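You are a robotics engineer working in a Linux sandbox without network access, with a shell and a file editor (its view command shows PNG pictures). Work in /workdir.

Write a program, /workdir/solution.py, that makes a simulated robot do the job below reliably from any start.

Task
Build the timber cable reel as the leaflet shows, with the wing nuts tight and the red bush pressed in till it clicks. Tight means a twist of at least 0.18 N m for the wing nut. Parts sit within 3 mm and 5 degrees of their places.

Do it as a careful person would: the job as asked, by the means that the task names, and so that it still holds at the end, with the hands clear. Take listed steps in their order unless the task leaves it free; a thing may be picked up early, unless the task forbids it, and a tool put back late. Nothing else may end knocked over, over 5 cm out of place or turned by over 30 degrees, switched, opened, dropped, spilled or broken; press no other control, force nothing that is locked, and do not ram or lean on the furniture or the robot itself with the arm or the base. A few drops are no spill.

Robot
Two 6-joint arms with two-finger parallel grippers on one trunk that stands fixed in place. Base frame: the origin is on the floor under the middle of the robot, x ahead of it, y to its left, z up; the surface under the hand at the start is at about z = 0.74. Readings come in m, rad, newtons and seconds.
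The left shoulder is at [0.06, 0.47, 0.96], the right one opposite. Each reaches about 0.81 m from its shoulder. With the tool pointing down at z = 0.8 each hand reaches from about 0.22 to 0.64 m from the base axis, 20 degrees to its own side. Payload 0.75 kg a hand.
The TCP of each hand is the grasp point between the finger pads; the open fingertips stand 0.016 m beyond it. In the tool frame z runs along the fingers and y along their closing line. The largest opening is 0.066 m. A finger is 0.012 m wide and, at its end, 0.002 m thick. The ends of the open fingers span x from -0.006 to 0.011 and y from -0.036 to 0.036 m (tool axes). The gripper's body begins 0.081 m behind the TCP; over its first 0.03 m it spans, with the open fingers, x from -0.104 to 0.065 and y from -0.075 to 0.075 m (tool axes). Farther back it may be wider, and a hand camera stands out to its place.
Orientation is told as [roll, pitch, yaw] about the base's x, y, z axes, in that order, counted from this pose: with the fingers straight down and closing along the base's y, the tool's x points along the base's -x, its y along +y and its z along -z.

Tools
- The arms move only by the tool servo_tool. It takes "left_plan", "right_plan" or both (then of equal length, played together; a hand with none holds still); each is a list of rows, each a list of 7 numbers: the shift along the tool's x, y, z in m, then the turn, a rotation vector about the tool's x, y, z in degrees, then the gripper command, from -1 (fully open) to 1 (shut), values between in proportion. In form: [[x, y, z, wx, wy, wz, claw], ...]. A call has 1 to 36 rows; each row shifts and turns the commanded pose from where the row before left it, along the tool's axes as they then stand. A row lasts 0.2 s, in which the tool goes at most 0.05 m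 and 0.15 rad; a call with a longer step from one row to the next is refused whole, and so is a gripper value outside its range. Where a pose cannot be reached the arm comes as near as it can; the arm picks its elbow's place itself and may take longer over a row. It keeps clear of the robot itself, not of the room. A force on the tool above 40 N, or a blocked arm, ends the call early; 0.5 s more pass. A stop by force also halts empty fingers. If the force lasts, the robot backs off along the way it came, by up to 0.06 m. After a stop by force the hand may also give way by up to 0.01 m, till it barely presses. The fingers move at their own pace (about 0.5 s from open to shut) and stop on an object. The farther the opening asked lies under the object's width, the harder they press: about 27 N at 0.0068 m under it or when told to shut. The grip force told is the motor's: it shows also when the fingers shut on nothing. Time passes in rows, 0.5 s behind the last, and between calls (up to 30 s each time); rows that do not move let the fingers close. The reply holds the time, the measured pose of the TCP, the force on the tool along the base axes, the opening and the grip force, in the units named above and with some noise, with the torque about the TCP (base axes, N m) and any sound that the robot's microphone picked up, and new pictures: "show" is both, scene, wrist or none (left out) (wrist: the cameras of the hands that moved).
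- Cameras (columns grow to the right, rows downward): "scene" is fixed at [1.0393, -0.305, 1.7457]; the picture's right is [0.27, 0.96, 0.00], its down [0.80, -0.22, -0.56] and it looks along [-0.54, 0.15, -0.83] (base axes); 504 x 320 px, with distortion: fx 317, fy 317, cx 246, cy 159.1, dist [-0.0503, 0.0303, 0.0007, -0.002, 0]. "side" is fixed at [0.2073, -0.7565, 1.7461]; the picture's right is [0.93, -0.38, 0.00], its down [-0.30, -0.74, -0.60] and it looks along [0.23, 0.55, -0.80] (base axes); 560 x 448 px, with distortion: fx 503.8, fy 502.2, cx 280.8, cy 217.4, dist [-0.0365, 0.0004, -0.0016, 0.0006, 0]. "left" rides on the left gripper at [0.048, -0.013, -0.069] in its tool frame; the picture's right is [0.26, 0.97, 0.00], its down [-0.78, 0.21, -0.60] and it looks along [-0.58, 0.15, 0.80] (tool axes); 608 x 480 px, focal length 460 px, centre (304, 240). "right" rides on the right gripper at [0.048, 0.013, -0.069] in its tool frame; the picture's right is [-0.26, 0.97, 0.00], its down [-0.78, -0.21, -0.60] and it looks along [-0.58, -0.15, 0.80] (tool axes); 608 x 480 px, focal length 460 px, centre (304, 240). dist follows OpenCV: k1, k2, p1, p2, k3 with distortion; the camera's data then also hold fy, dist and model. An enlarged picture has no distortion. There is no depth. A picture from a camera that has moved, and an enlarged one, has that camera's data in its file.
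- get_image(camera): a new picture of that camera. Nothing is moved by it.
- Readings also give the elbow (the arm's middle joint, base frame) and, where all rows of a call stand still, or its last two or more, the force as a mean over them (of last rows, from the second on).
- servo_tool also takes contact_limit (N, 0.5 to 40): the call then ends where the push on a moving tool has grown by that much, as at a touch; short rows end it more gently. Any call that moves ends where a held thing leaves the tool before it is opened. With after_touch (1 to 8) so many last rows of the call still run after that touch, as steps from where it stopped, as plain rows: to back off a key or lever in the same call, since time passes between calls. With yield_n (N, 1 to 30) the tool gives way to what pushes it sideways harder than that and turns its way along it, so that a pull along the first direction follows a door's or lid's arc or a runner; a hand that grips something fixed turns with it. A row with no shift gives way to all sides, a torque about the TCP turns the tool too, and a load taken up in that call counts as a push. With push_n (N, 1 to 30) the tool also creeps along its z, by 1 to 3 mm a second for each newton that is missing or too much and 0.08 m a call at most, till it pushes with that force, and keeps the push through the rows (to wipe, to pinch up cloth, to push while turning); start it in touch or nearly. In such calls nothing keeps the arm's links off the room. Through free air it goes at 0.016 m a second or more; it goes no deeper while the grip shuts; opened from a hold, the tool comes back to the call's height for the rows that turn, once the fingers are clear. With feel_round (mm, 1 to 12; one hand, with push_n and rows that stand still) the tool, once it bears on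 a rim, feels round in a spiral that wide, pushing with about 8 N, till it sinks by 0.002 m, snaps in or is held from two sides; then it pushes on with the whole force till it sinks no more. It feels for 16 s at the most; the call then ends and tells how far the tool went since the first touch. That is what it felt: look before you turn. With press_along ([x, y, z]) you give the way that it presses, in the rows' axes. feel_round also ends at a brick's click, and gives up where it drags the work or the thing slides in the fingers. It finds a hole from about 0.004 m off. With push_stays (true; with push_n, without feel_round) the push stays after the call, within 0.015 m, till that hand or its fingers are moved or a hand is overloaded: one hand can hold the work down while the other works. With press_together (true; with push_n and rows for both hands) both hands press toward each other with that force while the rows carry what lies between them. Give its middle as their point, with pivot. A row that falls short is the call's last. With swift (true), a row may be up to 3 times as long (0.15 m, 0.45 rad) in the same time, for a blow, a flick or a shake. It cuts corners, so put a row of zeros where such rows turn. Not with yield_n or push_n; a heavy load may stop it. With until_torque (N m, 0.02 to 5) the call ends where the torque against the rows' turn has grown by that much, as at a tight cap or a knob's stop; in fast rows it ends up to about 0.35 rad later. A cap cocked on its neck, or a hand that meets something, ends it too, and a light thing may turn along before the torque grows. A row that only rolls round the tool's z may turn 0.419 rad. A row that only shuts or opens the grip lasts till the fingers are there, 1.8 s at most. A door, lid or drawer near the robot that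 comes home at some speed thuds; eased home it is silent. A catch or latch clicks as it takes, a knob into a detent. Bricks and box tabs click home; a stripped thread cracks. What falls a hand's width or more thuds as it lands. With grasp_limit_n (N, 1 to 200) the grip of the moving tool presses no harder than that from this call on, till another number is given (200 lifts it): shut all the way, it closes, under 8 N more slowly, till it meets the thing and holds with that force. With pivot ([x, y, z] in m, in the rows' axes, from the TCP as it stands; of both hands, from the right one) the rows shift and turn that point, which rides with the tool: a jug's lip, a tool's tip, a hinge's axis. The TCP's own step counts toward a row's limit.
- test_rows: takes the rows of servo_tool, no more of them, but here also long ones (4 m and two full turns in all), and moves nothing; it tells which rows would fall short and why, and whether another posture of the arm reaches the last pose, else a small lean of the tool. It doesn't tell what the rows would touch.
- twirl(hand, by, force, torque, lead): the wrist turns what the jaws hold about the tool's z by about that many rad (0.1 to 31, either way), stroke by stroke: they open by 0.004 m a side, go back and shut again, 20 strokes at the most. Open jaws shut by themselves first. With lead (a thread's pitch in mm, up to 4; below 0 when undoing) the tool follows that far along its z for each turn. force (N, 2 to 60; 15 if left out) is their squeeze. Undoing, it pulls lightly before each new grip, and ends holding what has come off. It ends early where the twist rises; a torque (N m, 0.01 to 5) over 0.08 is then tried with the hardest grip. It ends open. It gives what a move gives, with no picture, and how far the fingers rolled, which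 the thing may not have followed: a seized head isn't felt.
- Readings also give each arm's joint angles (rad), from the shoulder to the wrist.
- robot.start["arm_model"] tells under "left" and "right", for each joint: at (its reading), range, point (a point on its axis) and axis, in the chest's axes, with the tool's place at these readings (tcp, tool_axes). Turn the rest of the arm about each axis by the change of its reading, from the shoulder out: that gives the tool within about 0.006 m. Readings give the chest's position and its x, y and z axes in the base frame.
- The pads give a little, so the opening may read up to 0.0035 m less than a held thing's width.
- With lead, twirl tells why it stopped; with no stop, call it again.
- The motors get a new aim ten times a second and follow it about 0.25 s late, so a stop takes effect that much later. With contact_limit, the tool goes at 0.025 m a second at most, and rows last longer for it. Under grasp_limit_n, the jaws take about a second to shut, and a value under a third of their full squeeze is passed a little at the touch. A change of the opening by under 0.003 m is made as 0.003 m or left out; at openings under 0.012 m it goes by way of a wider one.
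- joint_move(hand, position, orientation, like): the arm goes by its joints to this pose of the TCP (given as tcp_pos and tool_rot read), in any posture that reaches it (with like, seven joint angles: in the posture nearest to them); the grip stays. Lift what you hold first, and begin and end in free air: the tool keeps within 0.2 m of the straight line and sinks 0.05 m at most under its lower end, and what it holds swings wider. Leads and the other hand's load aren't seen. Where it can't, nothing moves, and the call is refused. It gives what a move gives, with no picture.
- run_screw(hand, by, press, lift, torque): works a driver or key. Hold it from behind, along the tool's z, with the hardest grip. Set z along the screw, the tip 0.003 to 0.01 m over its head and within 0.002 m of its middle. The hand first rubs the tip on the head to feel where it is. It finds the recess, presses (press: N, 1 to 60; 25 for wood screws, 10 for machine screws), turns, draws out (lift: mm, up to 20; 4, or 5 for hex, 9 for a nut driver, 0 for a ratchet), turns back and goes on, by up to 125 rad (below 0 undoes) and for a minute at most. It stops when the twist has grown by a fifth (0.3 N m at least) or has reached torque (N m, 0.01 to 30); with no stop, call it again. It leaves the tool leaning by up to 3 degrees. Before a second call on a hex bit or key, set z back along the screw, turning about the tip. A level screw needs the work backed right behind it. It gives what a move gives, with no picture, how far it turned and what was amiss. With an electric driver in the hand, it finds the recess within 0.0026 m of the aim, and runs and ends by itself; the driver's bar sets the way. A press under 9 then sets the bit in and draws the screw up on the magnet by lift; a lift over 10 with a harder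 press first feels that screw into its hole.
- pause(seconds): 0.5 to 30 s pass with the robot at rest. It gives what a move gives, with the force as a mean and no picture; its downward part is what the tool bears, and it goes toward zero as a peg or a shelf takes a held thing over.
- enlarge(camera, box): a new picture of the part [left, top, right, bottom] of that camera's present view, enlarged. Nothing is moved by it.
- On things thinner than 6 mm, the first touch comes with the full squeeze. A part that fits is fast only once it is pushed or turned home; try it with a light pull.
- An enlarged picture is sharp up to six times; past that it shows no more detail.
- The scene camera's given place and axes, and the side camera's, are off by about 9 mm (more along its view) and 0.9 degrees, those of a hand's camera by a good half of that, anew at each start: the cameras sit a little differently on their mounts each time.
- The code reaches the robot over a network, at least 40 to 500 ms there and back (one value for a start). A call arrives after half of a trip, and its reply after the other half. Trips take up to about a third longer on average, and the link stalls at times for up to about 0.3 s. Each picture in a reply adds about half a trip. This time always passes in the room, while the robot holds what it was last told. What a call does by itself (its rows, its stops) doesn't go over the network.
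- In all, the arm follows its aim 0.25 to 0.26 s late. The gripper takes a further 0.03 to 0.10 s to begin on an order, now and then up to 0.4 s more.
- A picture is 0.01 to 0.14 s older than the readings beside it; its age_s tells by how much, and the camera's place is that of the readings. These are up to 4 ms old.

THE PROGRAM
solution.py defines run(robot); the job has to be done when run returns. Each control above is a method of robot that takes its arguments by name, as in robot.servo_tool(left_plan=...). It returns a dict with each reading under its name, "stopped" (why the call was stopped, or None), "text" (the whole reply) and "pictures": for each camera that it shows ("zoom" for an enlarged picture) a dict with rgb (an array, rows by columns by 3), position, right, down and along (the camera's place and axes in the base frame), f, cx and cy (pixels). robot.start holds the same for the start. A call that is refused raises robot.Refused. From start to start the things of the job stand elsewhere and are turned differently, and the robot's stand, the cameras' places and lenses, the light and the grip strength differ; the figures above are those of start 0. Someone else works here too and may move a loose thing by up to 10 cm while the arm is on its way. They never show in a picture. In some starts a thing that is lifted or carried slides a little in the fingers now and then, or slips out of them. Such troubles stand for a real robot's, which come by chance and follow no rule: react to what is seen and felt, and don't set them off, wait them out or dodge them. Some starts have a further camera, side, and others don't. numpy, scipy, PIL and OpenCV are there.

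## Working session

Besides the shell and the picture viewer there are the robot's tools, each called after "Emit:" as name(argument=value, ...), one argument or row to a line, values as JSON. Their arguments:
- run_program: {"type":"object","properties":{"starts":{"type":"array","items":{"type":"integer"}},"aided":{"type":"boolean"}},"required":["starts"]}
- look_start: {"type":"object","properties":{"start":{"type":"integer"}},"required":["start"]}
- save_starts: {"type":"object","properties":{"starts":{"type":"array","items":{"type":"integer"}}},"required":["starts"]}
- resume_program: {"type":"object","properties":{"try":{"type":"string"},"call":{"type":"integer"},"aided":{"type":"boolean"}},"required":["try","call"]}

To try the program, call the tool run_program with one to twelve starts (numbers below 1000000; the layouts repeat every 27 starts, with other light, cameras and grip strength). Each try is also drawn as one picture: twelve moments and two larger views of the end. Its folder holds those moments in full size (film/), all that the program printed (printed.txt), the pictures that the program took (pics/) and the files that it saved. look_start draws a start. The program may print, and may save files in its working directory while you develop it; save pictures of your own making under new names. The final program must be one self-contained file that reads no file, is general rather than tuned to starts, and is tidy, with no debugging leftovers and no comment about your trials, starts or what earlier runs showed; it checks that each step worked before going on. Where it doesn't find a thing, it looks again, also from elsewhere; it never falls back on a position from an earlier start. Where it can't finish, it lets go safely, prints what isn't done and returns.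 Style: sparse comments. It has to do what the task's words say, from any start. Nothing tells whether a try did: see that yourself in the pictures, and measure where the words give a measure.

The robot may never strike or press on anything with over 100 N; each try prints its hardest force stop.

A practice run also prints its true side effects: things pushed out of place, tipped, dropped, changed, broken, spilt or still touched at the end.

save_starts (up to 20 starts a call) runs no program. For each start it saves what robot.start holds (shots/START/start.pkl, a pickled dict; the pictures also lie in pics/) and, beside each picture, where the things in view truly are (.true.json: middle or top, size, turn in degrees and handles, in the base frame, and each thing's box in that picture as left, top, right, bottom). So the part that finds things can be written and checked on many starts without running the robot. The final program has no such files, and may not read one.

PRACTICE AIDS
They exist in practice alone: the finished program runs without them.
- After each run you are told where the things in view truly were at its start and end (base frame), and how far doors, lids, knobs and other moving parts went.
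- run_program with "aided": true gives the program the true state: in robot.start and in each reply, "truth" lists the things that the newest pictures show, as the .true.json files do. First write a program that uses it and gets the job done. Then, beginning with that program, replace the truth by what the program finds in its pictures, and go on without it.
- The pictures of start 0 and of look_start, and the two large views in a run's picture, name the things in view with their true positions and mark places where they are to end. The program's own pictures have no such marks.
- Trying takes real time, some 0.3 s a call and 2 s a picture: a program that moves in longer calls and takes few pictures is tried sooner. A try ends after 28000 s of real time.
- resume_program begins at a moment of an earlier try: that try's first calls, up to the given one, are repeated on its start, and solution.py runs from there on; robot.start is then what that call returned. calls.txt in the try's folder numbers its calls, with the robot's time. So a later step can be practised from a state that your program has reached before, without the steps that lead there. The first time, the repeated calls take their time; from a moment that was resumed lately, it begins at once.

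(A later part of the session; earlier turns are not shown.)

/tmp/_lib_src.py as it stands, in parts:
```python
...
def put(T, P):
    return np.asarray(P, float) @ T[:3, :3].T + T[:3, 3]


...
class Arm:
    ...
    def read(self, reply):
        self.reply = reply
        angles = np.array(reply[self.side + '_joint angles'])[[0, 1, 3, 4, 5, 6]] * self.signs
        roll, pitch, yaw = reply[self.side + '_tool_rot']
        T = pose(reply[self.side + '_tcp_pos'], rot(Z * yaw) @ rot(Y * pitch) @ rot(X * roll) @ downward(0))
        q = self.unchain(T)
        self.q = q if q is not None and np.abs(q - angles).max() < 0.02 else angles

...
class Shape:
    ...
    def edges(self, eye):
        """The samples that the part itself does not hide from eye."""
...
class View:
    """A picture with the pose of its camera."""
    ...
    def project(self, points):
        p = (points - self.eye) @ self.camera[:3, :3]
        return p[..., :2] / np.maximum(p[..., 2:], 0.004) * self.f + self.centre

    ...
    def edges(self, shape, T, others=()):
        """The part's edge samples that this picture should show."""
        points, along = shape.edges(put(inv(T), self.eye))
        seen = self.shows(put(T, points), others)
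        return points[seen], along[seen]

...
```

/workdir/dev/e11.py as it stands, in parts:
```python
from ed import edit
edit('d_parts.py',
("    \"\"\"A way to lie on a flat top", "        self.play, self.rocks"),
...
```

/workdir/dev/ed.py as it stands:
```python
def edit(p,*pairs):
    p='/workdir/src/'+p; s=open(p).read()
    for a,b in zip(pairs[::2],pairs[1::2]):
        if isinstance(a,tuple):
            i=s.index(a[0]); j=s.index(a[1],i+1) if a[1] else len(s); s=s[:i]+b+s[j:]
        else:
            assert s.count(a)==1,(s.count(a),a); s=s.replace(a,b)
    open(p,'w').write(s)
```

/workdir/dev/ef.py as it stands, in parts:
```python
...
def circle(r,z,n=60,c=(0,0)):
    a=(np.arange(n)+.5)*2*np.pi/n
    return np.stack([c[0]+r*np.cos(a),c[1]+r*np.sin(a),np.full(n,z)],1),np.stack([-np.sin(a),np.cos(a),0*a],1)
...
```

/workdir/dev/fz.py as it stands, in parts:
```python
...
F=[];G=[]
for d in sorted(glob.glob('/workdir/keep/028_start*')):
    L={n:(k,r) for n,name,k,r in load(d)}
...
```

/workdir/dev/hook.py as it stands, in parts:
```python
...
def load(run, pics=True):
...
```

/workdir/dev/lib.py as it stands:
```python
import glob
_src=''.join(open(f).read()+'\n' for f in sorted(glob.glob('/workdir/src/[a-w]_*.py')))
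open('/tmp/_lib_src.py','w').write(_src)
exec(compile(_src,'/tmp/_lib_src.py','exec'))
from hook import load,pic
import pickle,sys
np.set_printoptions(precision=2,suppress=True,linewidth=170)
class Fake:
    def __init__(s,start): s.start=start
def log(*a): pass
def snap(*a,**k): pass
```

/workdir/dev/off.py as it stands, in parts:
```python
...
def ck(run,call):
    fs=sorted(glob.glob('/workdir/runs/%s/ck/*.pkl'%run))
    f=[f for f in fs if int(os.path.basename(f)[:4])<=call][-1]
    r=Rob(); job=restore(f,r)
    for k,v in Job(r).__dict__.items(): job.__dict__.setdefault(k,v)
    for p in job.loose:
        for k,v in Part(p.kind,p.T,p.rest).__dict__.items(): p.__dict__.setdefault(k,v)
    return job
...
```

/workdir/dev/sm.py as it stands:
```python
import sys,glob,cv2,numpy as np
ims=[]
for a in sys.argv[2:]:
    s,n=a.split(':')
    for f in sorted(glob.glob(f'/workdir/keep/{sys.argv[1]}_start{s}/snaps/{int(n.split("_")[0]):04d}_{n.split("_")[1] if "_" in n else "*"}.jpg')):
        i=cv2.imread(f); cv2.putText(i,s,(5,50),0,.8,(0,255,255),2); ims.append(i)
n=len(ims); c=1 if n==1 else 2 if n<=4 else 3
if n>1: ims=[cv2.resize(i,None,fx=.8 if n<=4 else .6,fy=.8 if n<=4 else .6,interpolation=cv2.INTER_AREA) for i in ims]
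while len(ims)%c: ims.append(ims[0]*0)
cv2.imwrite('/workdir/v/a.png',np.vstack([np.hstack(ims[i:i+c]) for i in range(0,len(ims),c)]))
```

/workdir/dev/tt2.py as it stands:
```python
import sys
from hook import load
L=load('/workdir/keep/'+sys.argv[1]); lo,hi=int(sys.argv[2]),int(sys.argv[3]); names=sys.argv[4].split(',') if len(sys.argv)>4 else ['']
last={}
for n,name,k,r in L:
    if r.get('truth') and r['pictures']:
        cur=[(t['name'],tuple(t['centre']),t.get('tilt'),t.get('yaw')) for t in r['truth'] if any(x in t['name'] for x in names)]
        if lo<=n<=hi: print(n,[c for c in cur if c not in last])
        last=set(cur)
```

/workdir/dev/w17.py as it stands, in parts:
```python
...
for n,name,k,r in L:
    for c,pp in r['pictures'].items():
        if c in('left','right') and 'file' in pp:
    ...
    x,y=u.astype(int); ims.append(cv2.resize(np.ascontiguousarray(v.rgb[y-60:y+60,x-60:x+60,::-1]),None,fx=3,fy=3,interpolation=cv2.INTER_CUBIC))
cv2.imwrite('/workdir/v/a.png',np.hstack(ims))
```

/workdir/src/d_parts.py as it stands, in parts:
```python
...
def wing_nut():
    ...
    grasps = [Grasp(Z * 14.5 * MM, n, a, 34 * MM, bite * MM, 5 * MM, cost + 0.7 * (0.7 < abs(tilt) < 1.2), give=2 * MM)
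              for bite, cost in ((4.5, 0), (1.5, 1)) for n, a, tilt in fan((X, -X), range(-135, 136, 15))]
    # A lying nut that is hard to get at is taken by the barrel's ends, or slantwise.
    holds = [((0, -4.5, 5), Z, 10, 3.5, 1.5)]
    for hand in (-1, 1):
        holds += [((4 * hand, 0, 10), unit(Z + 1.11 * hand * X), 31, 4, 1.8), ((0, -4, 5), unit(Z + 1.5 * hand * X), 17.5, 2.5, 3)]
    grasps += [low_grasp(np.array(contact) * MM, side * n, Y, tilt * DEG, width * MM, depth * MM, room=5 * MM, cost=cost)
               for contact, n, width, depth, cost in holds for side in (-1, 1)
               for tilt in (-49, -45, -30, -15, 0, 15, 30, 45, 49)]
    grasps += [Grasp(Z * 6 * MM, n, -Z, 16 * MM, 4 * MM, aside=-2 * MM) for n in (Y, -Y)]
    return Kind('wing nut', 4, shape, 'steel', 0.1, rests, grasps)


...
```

```bash
cd /workdir/dev; python3 - <<'EOF'
from ed import edit
edit('d_parts.py',"(-49, -45, -30, -15, 0, 15, 30, 45, 49)","(-47, -43, -30, -15, 0, 15, 30, 43, 47)")
EOF
V=1 python3 dry.py 0 17 | grep -v stave | head -60; python3 tt2.py 028_start81 420 520 tube | head;  python3 tt2.py 028_start82 360 420 tube | head; python3 tt2.py 028_start93 700 900 tube,stave | head -30; python3 tt2.py 028_start98 340 380 stave | head
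```

```text
17/0 built 19 picks tu1 st16 up1 wa6 wi10 bu2 cpu 44 
site 1.1915312769990618 [ 0.48 -0.25  0.74]
drag [-30.15 -53.74   0.  ] 0.007
shift wing nut [('right', 5.48)]
pick right wing nut [469.69 -29.84 748.  ] tilt 79 q [ 0.75  1.03  0.92  0.18  1.   -0.86]
set right [ 401.25 -700.91  748.  ] q [-0.72  0.53  1.94  0.39  0.56 -1.37]
shift bush [('right', 0.06)]
pick right bush [ 313.28 -226.81  740.  ] tilt 0 q [ 0.77  0.43  2.09 -0.03  0.61 -0.27]
set right [ 446. -764.  740.] q [-0.64  0.73  1.48 -0.03  0.91 -1.68]
fetch tube 0.01
pick right tube [ 538.15 -410.45  740.  ] tilt 0 q [ 0.12  0.58  1.43 -0.03  1.11  0.13]
set right [ 318. -158.  740.] q [ 1.14  0.36  2.   -0.76  0.82 -1.21]
set left [392. -90. 740.] q [-1.16  1.02  0.75  0.46  1.07  2.05]
set left [392. -90. 740.] q [-1.22  0.95  1.01  0.86  0.87  1.68]
set left [392. -90. 740.] q [-0.89  1.03  0.73 -0.48  1.09 -2.07]
set left [392. -90. 740.] q [-1.16  1.02  0.75  0.46  1.07  2.05]
set left [392. -90. 740.] q [-0.89  1.03  0.73 -0.48  1.09 -2.07]
set left [392. -90. 740.] q [-1.16  1.02  0.75  0.46  1.07  2.05]
set left [392. -90. 740.] q [-0.89  1.03  0.73 -0.48  1.09 -2.07]
shift wing nut [('right', 10.19)]
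pick right wing nut [642.54 -31.35 748.  ] tilt 53 q None
set right [ 530.14 -757.28  748.  ] q [-0.83  1.04  1.09  0.84  1.26 -2.05]
fetch upper flange 0.02
pick right upper flange [ 519.93 -586.33  740.  ] tilt 0 q [-0.25  0.7   1.52 -0.03  0.92  0.14]
fetch washer 0.01
pick right washer [320.9    0.35 756.  ] tilt 0 q [ 1.06  0.9   1.12 -0.03  1.11  0.02]
fetch washer 0.17
pick right washer [320.74  60.42 756.  ] tilt 0 q [ 1.11  1.12  0.67 -0.03  1.33  2.16]
fetch washer inf
shift washer [('right', 0.59), ('left', 1.29)]
pick right washer [320.46 120.74 756.  ] tilt 30 q [ 1.18  0.95  1.1  -0.15  0.56  0.22]
set right [ 382. -232.  854.] q [ 0.44  0.16  2.15  0.71  0.59 -1.43]
fetch washer 0.0
pick right washer [ 382. -232.  854.] tilt 0 q [ 0.64  0.32  1.81 -0.03  1.   -0.14]
fetch washer inf
shift washer [('right', 1.49), ('left', 1.28)]
pick left washer [320.14 181.03 756.  ] tilt 0 q [-0.83  0.51  1.91 -0.01  0.72  0.19]
set left [264. -78. 740.] q [-1.2   1.12  0.74 -0.01  1.28 -2.27]
fetch washer 0.05
pick right washer [264. -78. 740.] tilt 0 q [ 1.09  0.65  1.68 -0.03  0.79  0.05]
fetch wing nut inf
shift wing nut [('right', 4.32), ('right', 1.45)]
pick right wing nut [ 401.25 -700.91  748.1 ] tilt 75 q [-0.77  0.61  1.79  0.32  0.82  1.09]
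set right [ 452.  -352.   857.2] q [-0.09  0.42  1.91  0.96  1.16 -2.23]
fetch wing nut 0.2
pick right wing nut [ 452.   -347.73  853.99] tilt 0 q [ 0.3   0.33  1.77 -0.03  1.02  0.31]
fetch wing nut inf
shift wing nut [('right', 3.33), ('right', 1.41), ('left', 4.3), ('left', 5.88)]
pick right wing nut [310.54 -62.52 748.  ] tilt 75 q [ 0.9   0.65  1.7   0.33  0.68 -1.32]
set right [ 382.  -232.   857.2] q [ 0.82  0.82  1.17 -0.43  1.93 -0.47]
fetch wing nut 0.27
pick right wing nut [ 380.89 -236.13  853.99] tilt 0 q [ 0.63  0.3   1.84 -0.03  1.    0.89]
fetch wing nut inf
shift wing nut [('right', 4.33), ('right', 1.39)]
pick right wing nut [ 530.14 -757.28  748.1 ] tilt 75 q [-0.64  0.82  1.35  0.25  0.81 -1.07]
set right [ 382.  -232.   857.2] q [ 0.82  0.82  1.18 -0.43  1.93 -0.47]
fetch wing nut 0.26
pick right wing nut [ 380.89 -236.13  853.99] tilt 0 q [ 0.63  0.3   1.84 -0.03  1.    0.89]
fetch wing nut inf
shift wing nut [('left', 4.4), ('left', 3.44)]
421 []
431 []
439 [('spindle tube', (0.403, -0.199, 0.803), 23, -27.0)]
440 []
441 []
442 []
443 []
444 []
446 []
448 []
366 []
373 [('spindle tube', (0.372, -0.116, 0.803), 22, 19.0)]
374 []
375 []
376 []
378 []
380 []
381 []
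382 []
383 []
700 [('spindle tube', (0.414, -0.196, 0.803), 22, -80.0), ('stave', (0.398, -0.277, 0.797), 0, -114.0), ('stave', (0.492, -0.24, 0.797), 0, -24.0), ('stave', (0.457, -0.145, 0.797), 0, 66.0), ('stave', (0.452, -0.278, 0.797), 0, -69.0), ('stave', (0.494, -0.185, 0.797), 0, 21.0), ('stave', (0.4, -0.143, 0.797), 0, 111.0)]
701 []
702 []
703 []
704 []
706 []
708 []
710 []
711 []
713 []
714 []
715 []
716 []
717 []
719 []
720 []
721 []
722 []
723 []
724 []
725 []
726 []
727 []
728 []
729 []
731 []
732 []
734 []
735 []
737 []
340 []
341 []
350 []
351 []
352 []
353 []
354 []
355 []
357 []
358 []
```

```bash
cd /workdir/dev; cat > tl.py <<'EOF'
from off import *
def views_of(run,calls,job=None):
    job=job or ck(run,calls[0]); L=load('/workdir/keep/'+run); out=[]
    for n,name,k,r in L:
        if n in calls:
            for c,p in r['pictures'].items():
                if c in('left','right') and 'file' in p:
                    a=getattr(job,c); a.read(r); a.load=0; out.append((n,View(pic(p),a),r.get('truth')))
    return job,out
def show(views,items,name='/workdir/v/a.png'):
    ims=[]
    for v in views:
        im=np.ascontiguousarray(v.rgb[...,::-1]).copy()
        for k,(s,T) in enumerate(items):
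            for u in v.project(put(T,v.edges(s,T)[0])): cv2.circle(im,tuple(int(x) for x in np.round(u)),1,[(0,0,255),(0,255,0),(255,0,0)][k%3],-1)
        ims.append(im)
    im=np.hstack(ims)
    if name: cv2.imwrite(name,im)
    return im
EOF
for s in 81 82 93 98 90 89; do echo == $s; ls ../runs/028_start$s/ck | cut -c1-4 | tr '\n' ' '; echo; done; sed -n '345,362p' ../keep/028_start81/dbg.txt | cut -c1-200; sed -n '298,311p' ../keep/028_start82/dbg.txt | cut -c1-200;  sed -n '268,288p' ../keep/028_start98/dbg.txt | cut -c1-200; sed -n '355,372p;425,444p' ../keep/028_start93/dbg.txt | cut -c1-200; sed -n '756,772p' ../keep/028_start90/dbg.txt | cut -c1-200
```

```text
== 81
0040 0058 0068 0087 0104 0128 0142 0166 0183 0199 0218 0230 0236 0252 0279 0294 0309 0327 0344 0360 0379 0399 0419 0439 0507 0565 0624 0687 0745 0806 0866 0924 0983 1040 1100 1161 1218 1277 1337 1396 1456 1516 1575 1637 1696 1756 
== 82
0039 0055 0075 0085 0103 0119 0146 0162 0179 0195 0221 0240 0258 0275 0296 0314 0333 0354 0373 0445 0504 0560 0618 0675 0733 0789 0846 0901 0958 1015 1072 1127 1184 1241 1297 1354 1412 1470 1525 1581 1639 
== 93
0040 0057 0073 0082 0097 0193 0208 0252 0284 0299 0329 0344 0391 0422 0438 0486 0502 0518 0533 0624 0640 0682 0700 0774 
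== 98
0038 0048 0065 0083 0101 0117 0139 0154 0177 0197 0217 0229 0244 0265 0283 0299 0317 0338 0348 0425 0487 0549 0611 0674 0741 0804 0867 0933 0996 1060 1124 1188 1251 1316 1385 1446 1509 1573 1634 1697 
== 90
0040 0057 0066 0085 0099 0122 0138 0157 0175 0197 0213 0233 0247 0270 0289 0313 0332 0350 0367 0387 0409 0425 0444 0454 0473 0494 0513 0529 0546 0567 0584 0602 0628 0647 0723 0742 0749 0762 0786 0858 0876 0893 0910 0974 0987 0991 1008 1019 1088 1145 1205 1264 1325 1383 1441 1501 1558 1616 1674 1724 1739 1754 1775 1833 1851 1861 
== 89
0040 0057 0067 0089 0108 0126 0142 0159 0180 0199 0215 0237 0253 0276 0292 0307 0323 0339 0359 0381 0415 0432 0448 0464 0479 0495 0513 0532 0549 0554 0572 0582 0651 0667 0688 0754 0774 0798 0866 0882 0891 0954 0955 0956 0973 0987 1002 1060 1114 1171 1228 1283 1338 1395 1449 1504 1558 1612 1667 1721 1775 1831 1889 1943 1998 2052 2106 2160 2214 2269 2323 
442 981   reel 0.3 252 [ 2.3 -4.4 -2.6  2.7  0.  -1.4]
443 984   reel 0.22 276 [ 2.2 -0.7 -1.3  1.3 -0.5 16. ]
444 989   reel 0.22 268 [ 0.3  0.2 -2.3 -0.7 -0.4  6. ]
446 1000   reel 0.91 208 [ 0.2 -0.2  0.4 -3.1 -1.1 -1.5]
448 1011   reel 0.9 202 [ 0.5  1.1 -0.1  1.4 -0.9  2.5]
448 1011   see tube 0.24 125 [-1.   2.1  0.6 -3.2 -3.3 -0. ]
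449 1015   reel 0.96 184 [ 0.3 -0.2 -0.1  1.4  0.3 -1.4]
449 1015   see tube 0.27 124 [ -1.1  -3.2   5.2  -2.1 -10.1  -0. ]
450 1020   reel 0.89 154 [-0.1  0.1 -0.  -1.6 -2.8 -0.1]
450 1020   see tube 0.21 124 [-2.2  2.5  4.8  1.7  0.6  0. ]
450 1020 TROUBLE Lost('the tube was lost from sight')
454 1034   closer tube 0.38 [ 393.4 -176.7  797. ] [756.] []
474 1108   closer tube 0.55 [ 391.5 -174.1  804. ] [756.] []
487 1170   closer tube 0.42 [ 401.5 -814.   769. ] [] []
497 1219   closer tube 0.32 [522.4 242.8 760. ] [746. 760.] []
507 1270 TROUBLE Trouble('a tube cannot be found')
507 1270 === step 8 cpu 109 pics 160
511 1285   closer tube 0.4 [ 392.8 -176.2  797. ] [756.] [(0.31, array([ 387.6, -175. ,  813. ]))]
382 856   reel 0.21 247 [-2.5  1.9  0.4 -1.   0.2 25.3]
383 861   reel 0.21 198 [ 7.4 -7.6 -2.7 -5.2  0.6 -5.3]
385 873   reel 0.89 238 [ 0.  -0.  -0.5 -1.4 -1.7 -2.9]
387 884   reel 0.87 155 [-0.2 -0.8 -0.9  2.6  2.2  4. ]
387 884   see tube 0.22 125 [ 0.   0.2 -1.5 -2.4  0.2  0. ]
388 888   reel 0.95 185 [ 0.3  0.2 -0.6  3.   2.9 -3. ]
388 888   see tube 0.19 125 [-2.1  2.8  2.2 -2.  -0.3  0. ]
389 893   reel 0.9 162 [-0.4  0.1 -0.7  1.1  4.1  0.9]
389 893   see tube 0.2 125 [ 0.2 -0.8 -4.7 -2.3  1.4  0. ]
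389 893 TROUBLE Lost('the tube was lost from sight')
408 966   closer tube 0.45 [189.4 369.3 769. ] [] []
415 994   closer tube 0.45 [ 378.4 -107.1  797. ] [756.] []
429 1058   closer tube 0.34 [476.2 182.5 769. ] [746. 760.] []
445 1132 TROUBLE Trouble('the left arm was stopped on its way')
341 789   see stave 0.52 71 [ 12.8  15.1   5.2   8.2   2.  -11.3]
344 793   settle 2 [-0.4  0.2 -0.4  3.2 -0.8  2.1] 0.5
345 794   settle 0 [ 0.4 -0.7  0.5  1.  -4.9  0.9] -0.5
346 796   grip 0.0 25.2 [-0.4  0.7 -0.5 -1.   4.9 -0.9]
346 796 TROUBLE Trouble('the fingers missed the stave')
348 799 === step 8 cpu 51 pics 82
348 799 fetch stave inf
348 799 shift stave [('left', 3.36)]
348 799 pick left stave [593.4  73.8 746. ] tilt 30 q [-0.7  1.   0.7  0.4  1.1 -0.9]
350 808   see stave 0.21 81 [ 10.8   6.    2.3   1.    0.2 104.5]
351 809   see stave 0.24 75 [  19.2   25.1    3.5    1.1    0.9 -109.9]
351 809 TROUBLE Lost('the stave was lost from sight')
366 895   closer stave 0.3 [186.6 368.7 797. ] [] []
375 937   closer stave 0.31 [ 185.5 -359.3  806. ] [] []
378 952   closer stave 0.4 [ 591.5 -593.8  748.1] [756.] []
380 961   closer stave 0.37 [ 593.3 -595.   748.1] [756.] []
385 989   closer stave 0.31 [604.  -39.8 748.1] [740. 746.] []
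394 1048   closer stave 0.3 [ 402.7 -273.8  797. ] [747. 756.] [(0.53, array([ 406.8, -230.2,  797. ])), (0.32, array([ 369.7, -298.3,  806. ]))]
422 1216   closer stave 0.4 [ 403.6 -594.7  790. ] [740. 756.] []
425 1233 TROUBLE Trouble('a stave cannot be found')
425 1233 === step 8 cpu 170 pics 141
539 1195   settle 3 [-1.8  1.1 -3.5  6.4  2.8 -0.3] 3.4
544 1199   settle 4 [-0.8 -0.3  1.   0.7 -1.3  1.3] -1.0
545 1200   grip 15.2 33.2 [ 0.8  0.3 -1.  -0.7  1.3 -1.3]
546 1202   width 0.0
546 1202 TROUBLE Lost('the stave was lost from sight')
553 1228   closer stave 0.45 [417.8  99.5 764.1] [740.] []
560 1266   closer stave 0.31 [180.8 358.3 797. ] [] []
565 1293   closer stave 0.43 [409.1 108.  764.1] [740. 748.] [(0.35, array([420.5,  97.2, 756.1]))]
570 1321   closer stave 0.39 [342.9  42.9 755.1] [748.] []
582 1381   closer stave 0.45 [418.2  99.6 755.1] [740.] []
591 1433   closer stave 0.46 [417.2 119.9 748.1] [740.] []
592 1437   closer stave 0.41 [353.5  41.2 755.1] [748.] []
612 1552   closer stave 0.37 [238.1 505.7 790. ] [] []
615 1563   closer stave 0.33 [ 388.7 -244.8  790. ] [756.] [(0.44, array([ 441.6, -275.1,  806. ])), (0.42, array([ 393.2, -272.8,  806. ]))]
624 1617 === step 6 cpu 293 pics 218
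624 1617 fetch stave inf
624 1617 shift stave [('left', 1.91)]
624 1617 pick left stave [574.4 211.4 746. ] tilt 30 q [-0.6  0.6  1.5  0.5  0.6  2.2]
703 1748   closer stave 0.36 [ 423.3 -134.7  797. ] [756.] [(0.45, array([ 487.8, -187.4,  806. ]))]
706 1763   closer stave 0.44 [567.6 117.5 764.1] [746. 760.] [(0.41, array([570.1, 118.2, 754.1]))]
706 1763   found stave 0.41 [570.1 118.2 754.1] 2 True
710 1788   closer stave 0.39 [342.2  42.2 755.1] [748.] []
711 1790   closer stave 0.3 [417.4 103.1 764.1] [740.] []
721 1840   closer stave 0.47 [417.9  98.9 764.1] [740.] []
725 1856   closer stave 0.33 [180.9 357.4 790. ] [] []
726 1860   closer stave 0.31 [346.8 216.8 748.1] [748.] []
734 1896   closer stave 0.45 [417.2 120.4 748.1] [740.] []
735 1899   closer stave 0.42 [353.6  41.3 755.1] [748.] []
747 1953   closer stave 0.38 [423.7 104.9 748.1] [740. 746.] [(0.34, array([420.6,  97.3, 754.1]))]
764 2026   closer stave 0.32 [356.2 218.1 755.1] [748.] []
769 2045   closer stave 0.43 [407.5 111.9 764.1] [740. 748.] [(0.31, array([420.6,  97.2, 756.1]))]
770 2049   closer stave 0.35 [343.4 221.4 748.1] [748.] []
774 2063   closer stave 0.35 [237.5 506.7 790. ] [] []
774 2063 === step 7 cpu 415 pics 291
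774 2063 fetch stave inf
774 2063 shift stave []
774 2063 TROUBLE Trouble('no hand can move the stave')
774 2063 === step 7 cpu 415 pics 291
1017 1984   HEARD  thud
1017 1984   grip 3.5 0.0 [ 0.1  0.3  0.   3.5  6.8 -3.6]
1017 1984 TROUBLE Trouble('the fingers missed the wing nut')
1019 1987 === step 17 cpu 116 pics 192
1019 1987 fetch wing nut inf
1019 1987 shift wing nut [('right', 1.99), ('right', 3.77), ('left', 4.76)]
1019 1987 pick right wing nut [327.3 -65.1 862. ] tilt 75 q [ 0.9  0.4  1.7  0.2  0.9 -0.9]
1020 1992   see wing nut 0.08 110 [  -9.8    9.7   -4.7    3.9 -350.   110.1]
1021 1993   see wing nut 0.25 109 [  0.4  15.8   4.5 603.7  30.7 234.6]
1021 1993 TROUBLE Lost('the wing nut was lost from sight')
1024 2011   closer wing nut 0.32 [394.6 165.  862. ] [740. 748.] []
1032 2058   closer wing nut 0.31 [350.4 -27.5 764. ] [740.] []
1062 2242   closer wing nut 0.39 [359.4 -24.6 764. ] [740.] [(0.35, array([358.8, -34.1, 748. ]))]
1062 2242   found wing nut 0.35 [358.8 -34.1 748. ] 1 True
1078 2358   closer wing nut 0.32 [592.2 164.7 764. ] [746. 760.] []
1088 2415 TROUBLE Trouble('a wing nut cannot be found')
1088 2415 === step 17 cpu 295 pics 248
```

```bash
cd /workdir/dev; python3 sm.py 028 81:442_reel 81:443_reel 82:382_reel 82:383_reel; sed -n '338,345p' ../keep/028_start81/dbg.txt | cut -c1-200; grep -c "reel 0\.[0-4]" ../keep/02[78]*/dbg.txt
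```

```text
439 972   reel 0.94 122 [-0.8 -0.6  0.2  1.2  0.7  2.9]
439 972   see stave 0.88 56 [ 0.8 -1.   3.3  1.6 -0.8  1.4]
439 972   sits stave [ 0.9 -0.9  0.8  1.6 -0.8  1.4]
439 972 === step 9 cpu 63 pics 97
440 978   reel 0.96 232 [-0.  -0.  -0.   0.8 -1.3  0.1]
441 979   reel 0.95 227 [ 0.1  0.5 -0.2  2.2 -1.4 -0.3]
441 979   see tube 0.28 125 [ 0.1  0.8  5.5 -4.4  4.5  0. ]
442 981   reel 0.3 252 [ 2.3 -4.4 -2.6  2.7  0.  -1.4]
../keep/027_start57/dbg.txt:1
../keep/027_start58/dbg.txt:9
../keep/027_start60/dbg.txt:5
../keep/027_start61/dbg.txt:4
../keep/027_start65/dbg.txt:7
../keep/027_start67/dbg.txt:0
../keep/027_start69/dbg.txt:3
../keep/027_start70/dbg.txt:3
../keep/027_start72/dbg.txt:1
../keep/027_start74/dbg.txt:1
../keep/028_start81/dbg.txt:4
../keep/028_start82/dbg.txt:6
../keep/028_start83/dbg.txt:4
../keep/028_start86/dbg.txt:4
../keep/028_start89/dbg.txt:7
../keep/028_start90/dbg.txt:7
../keep/028_start91/dbg.txt:0
../keep/028_start93/dbg.txt:0
../keep/028_start95/dbg.txt:5
../keep/028_start98/dbg.txt:0
```

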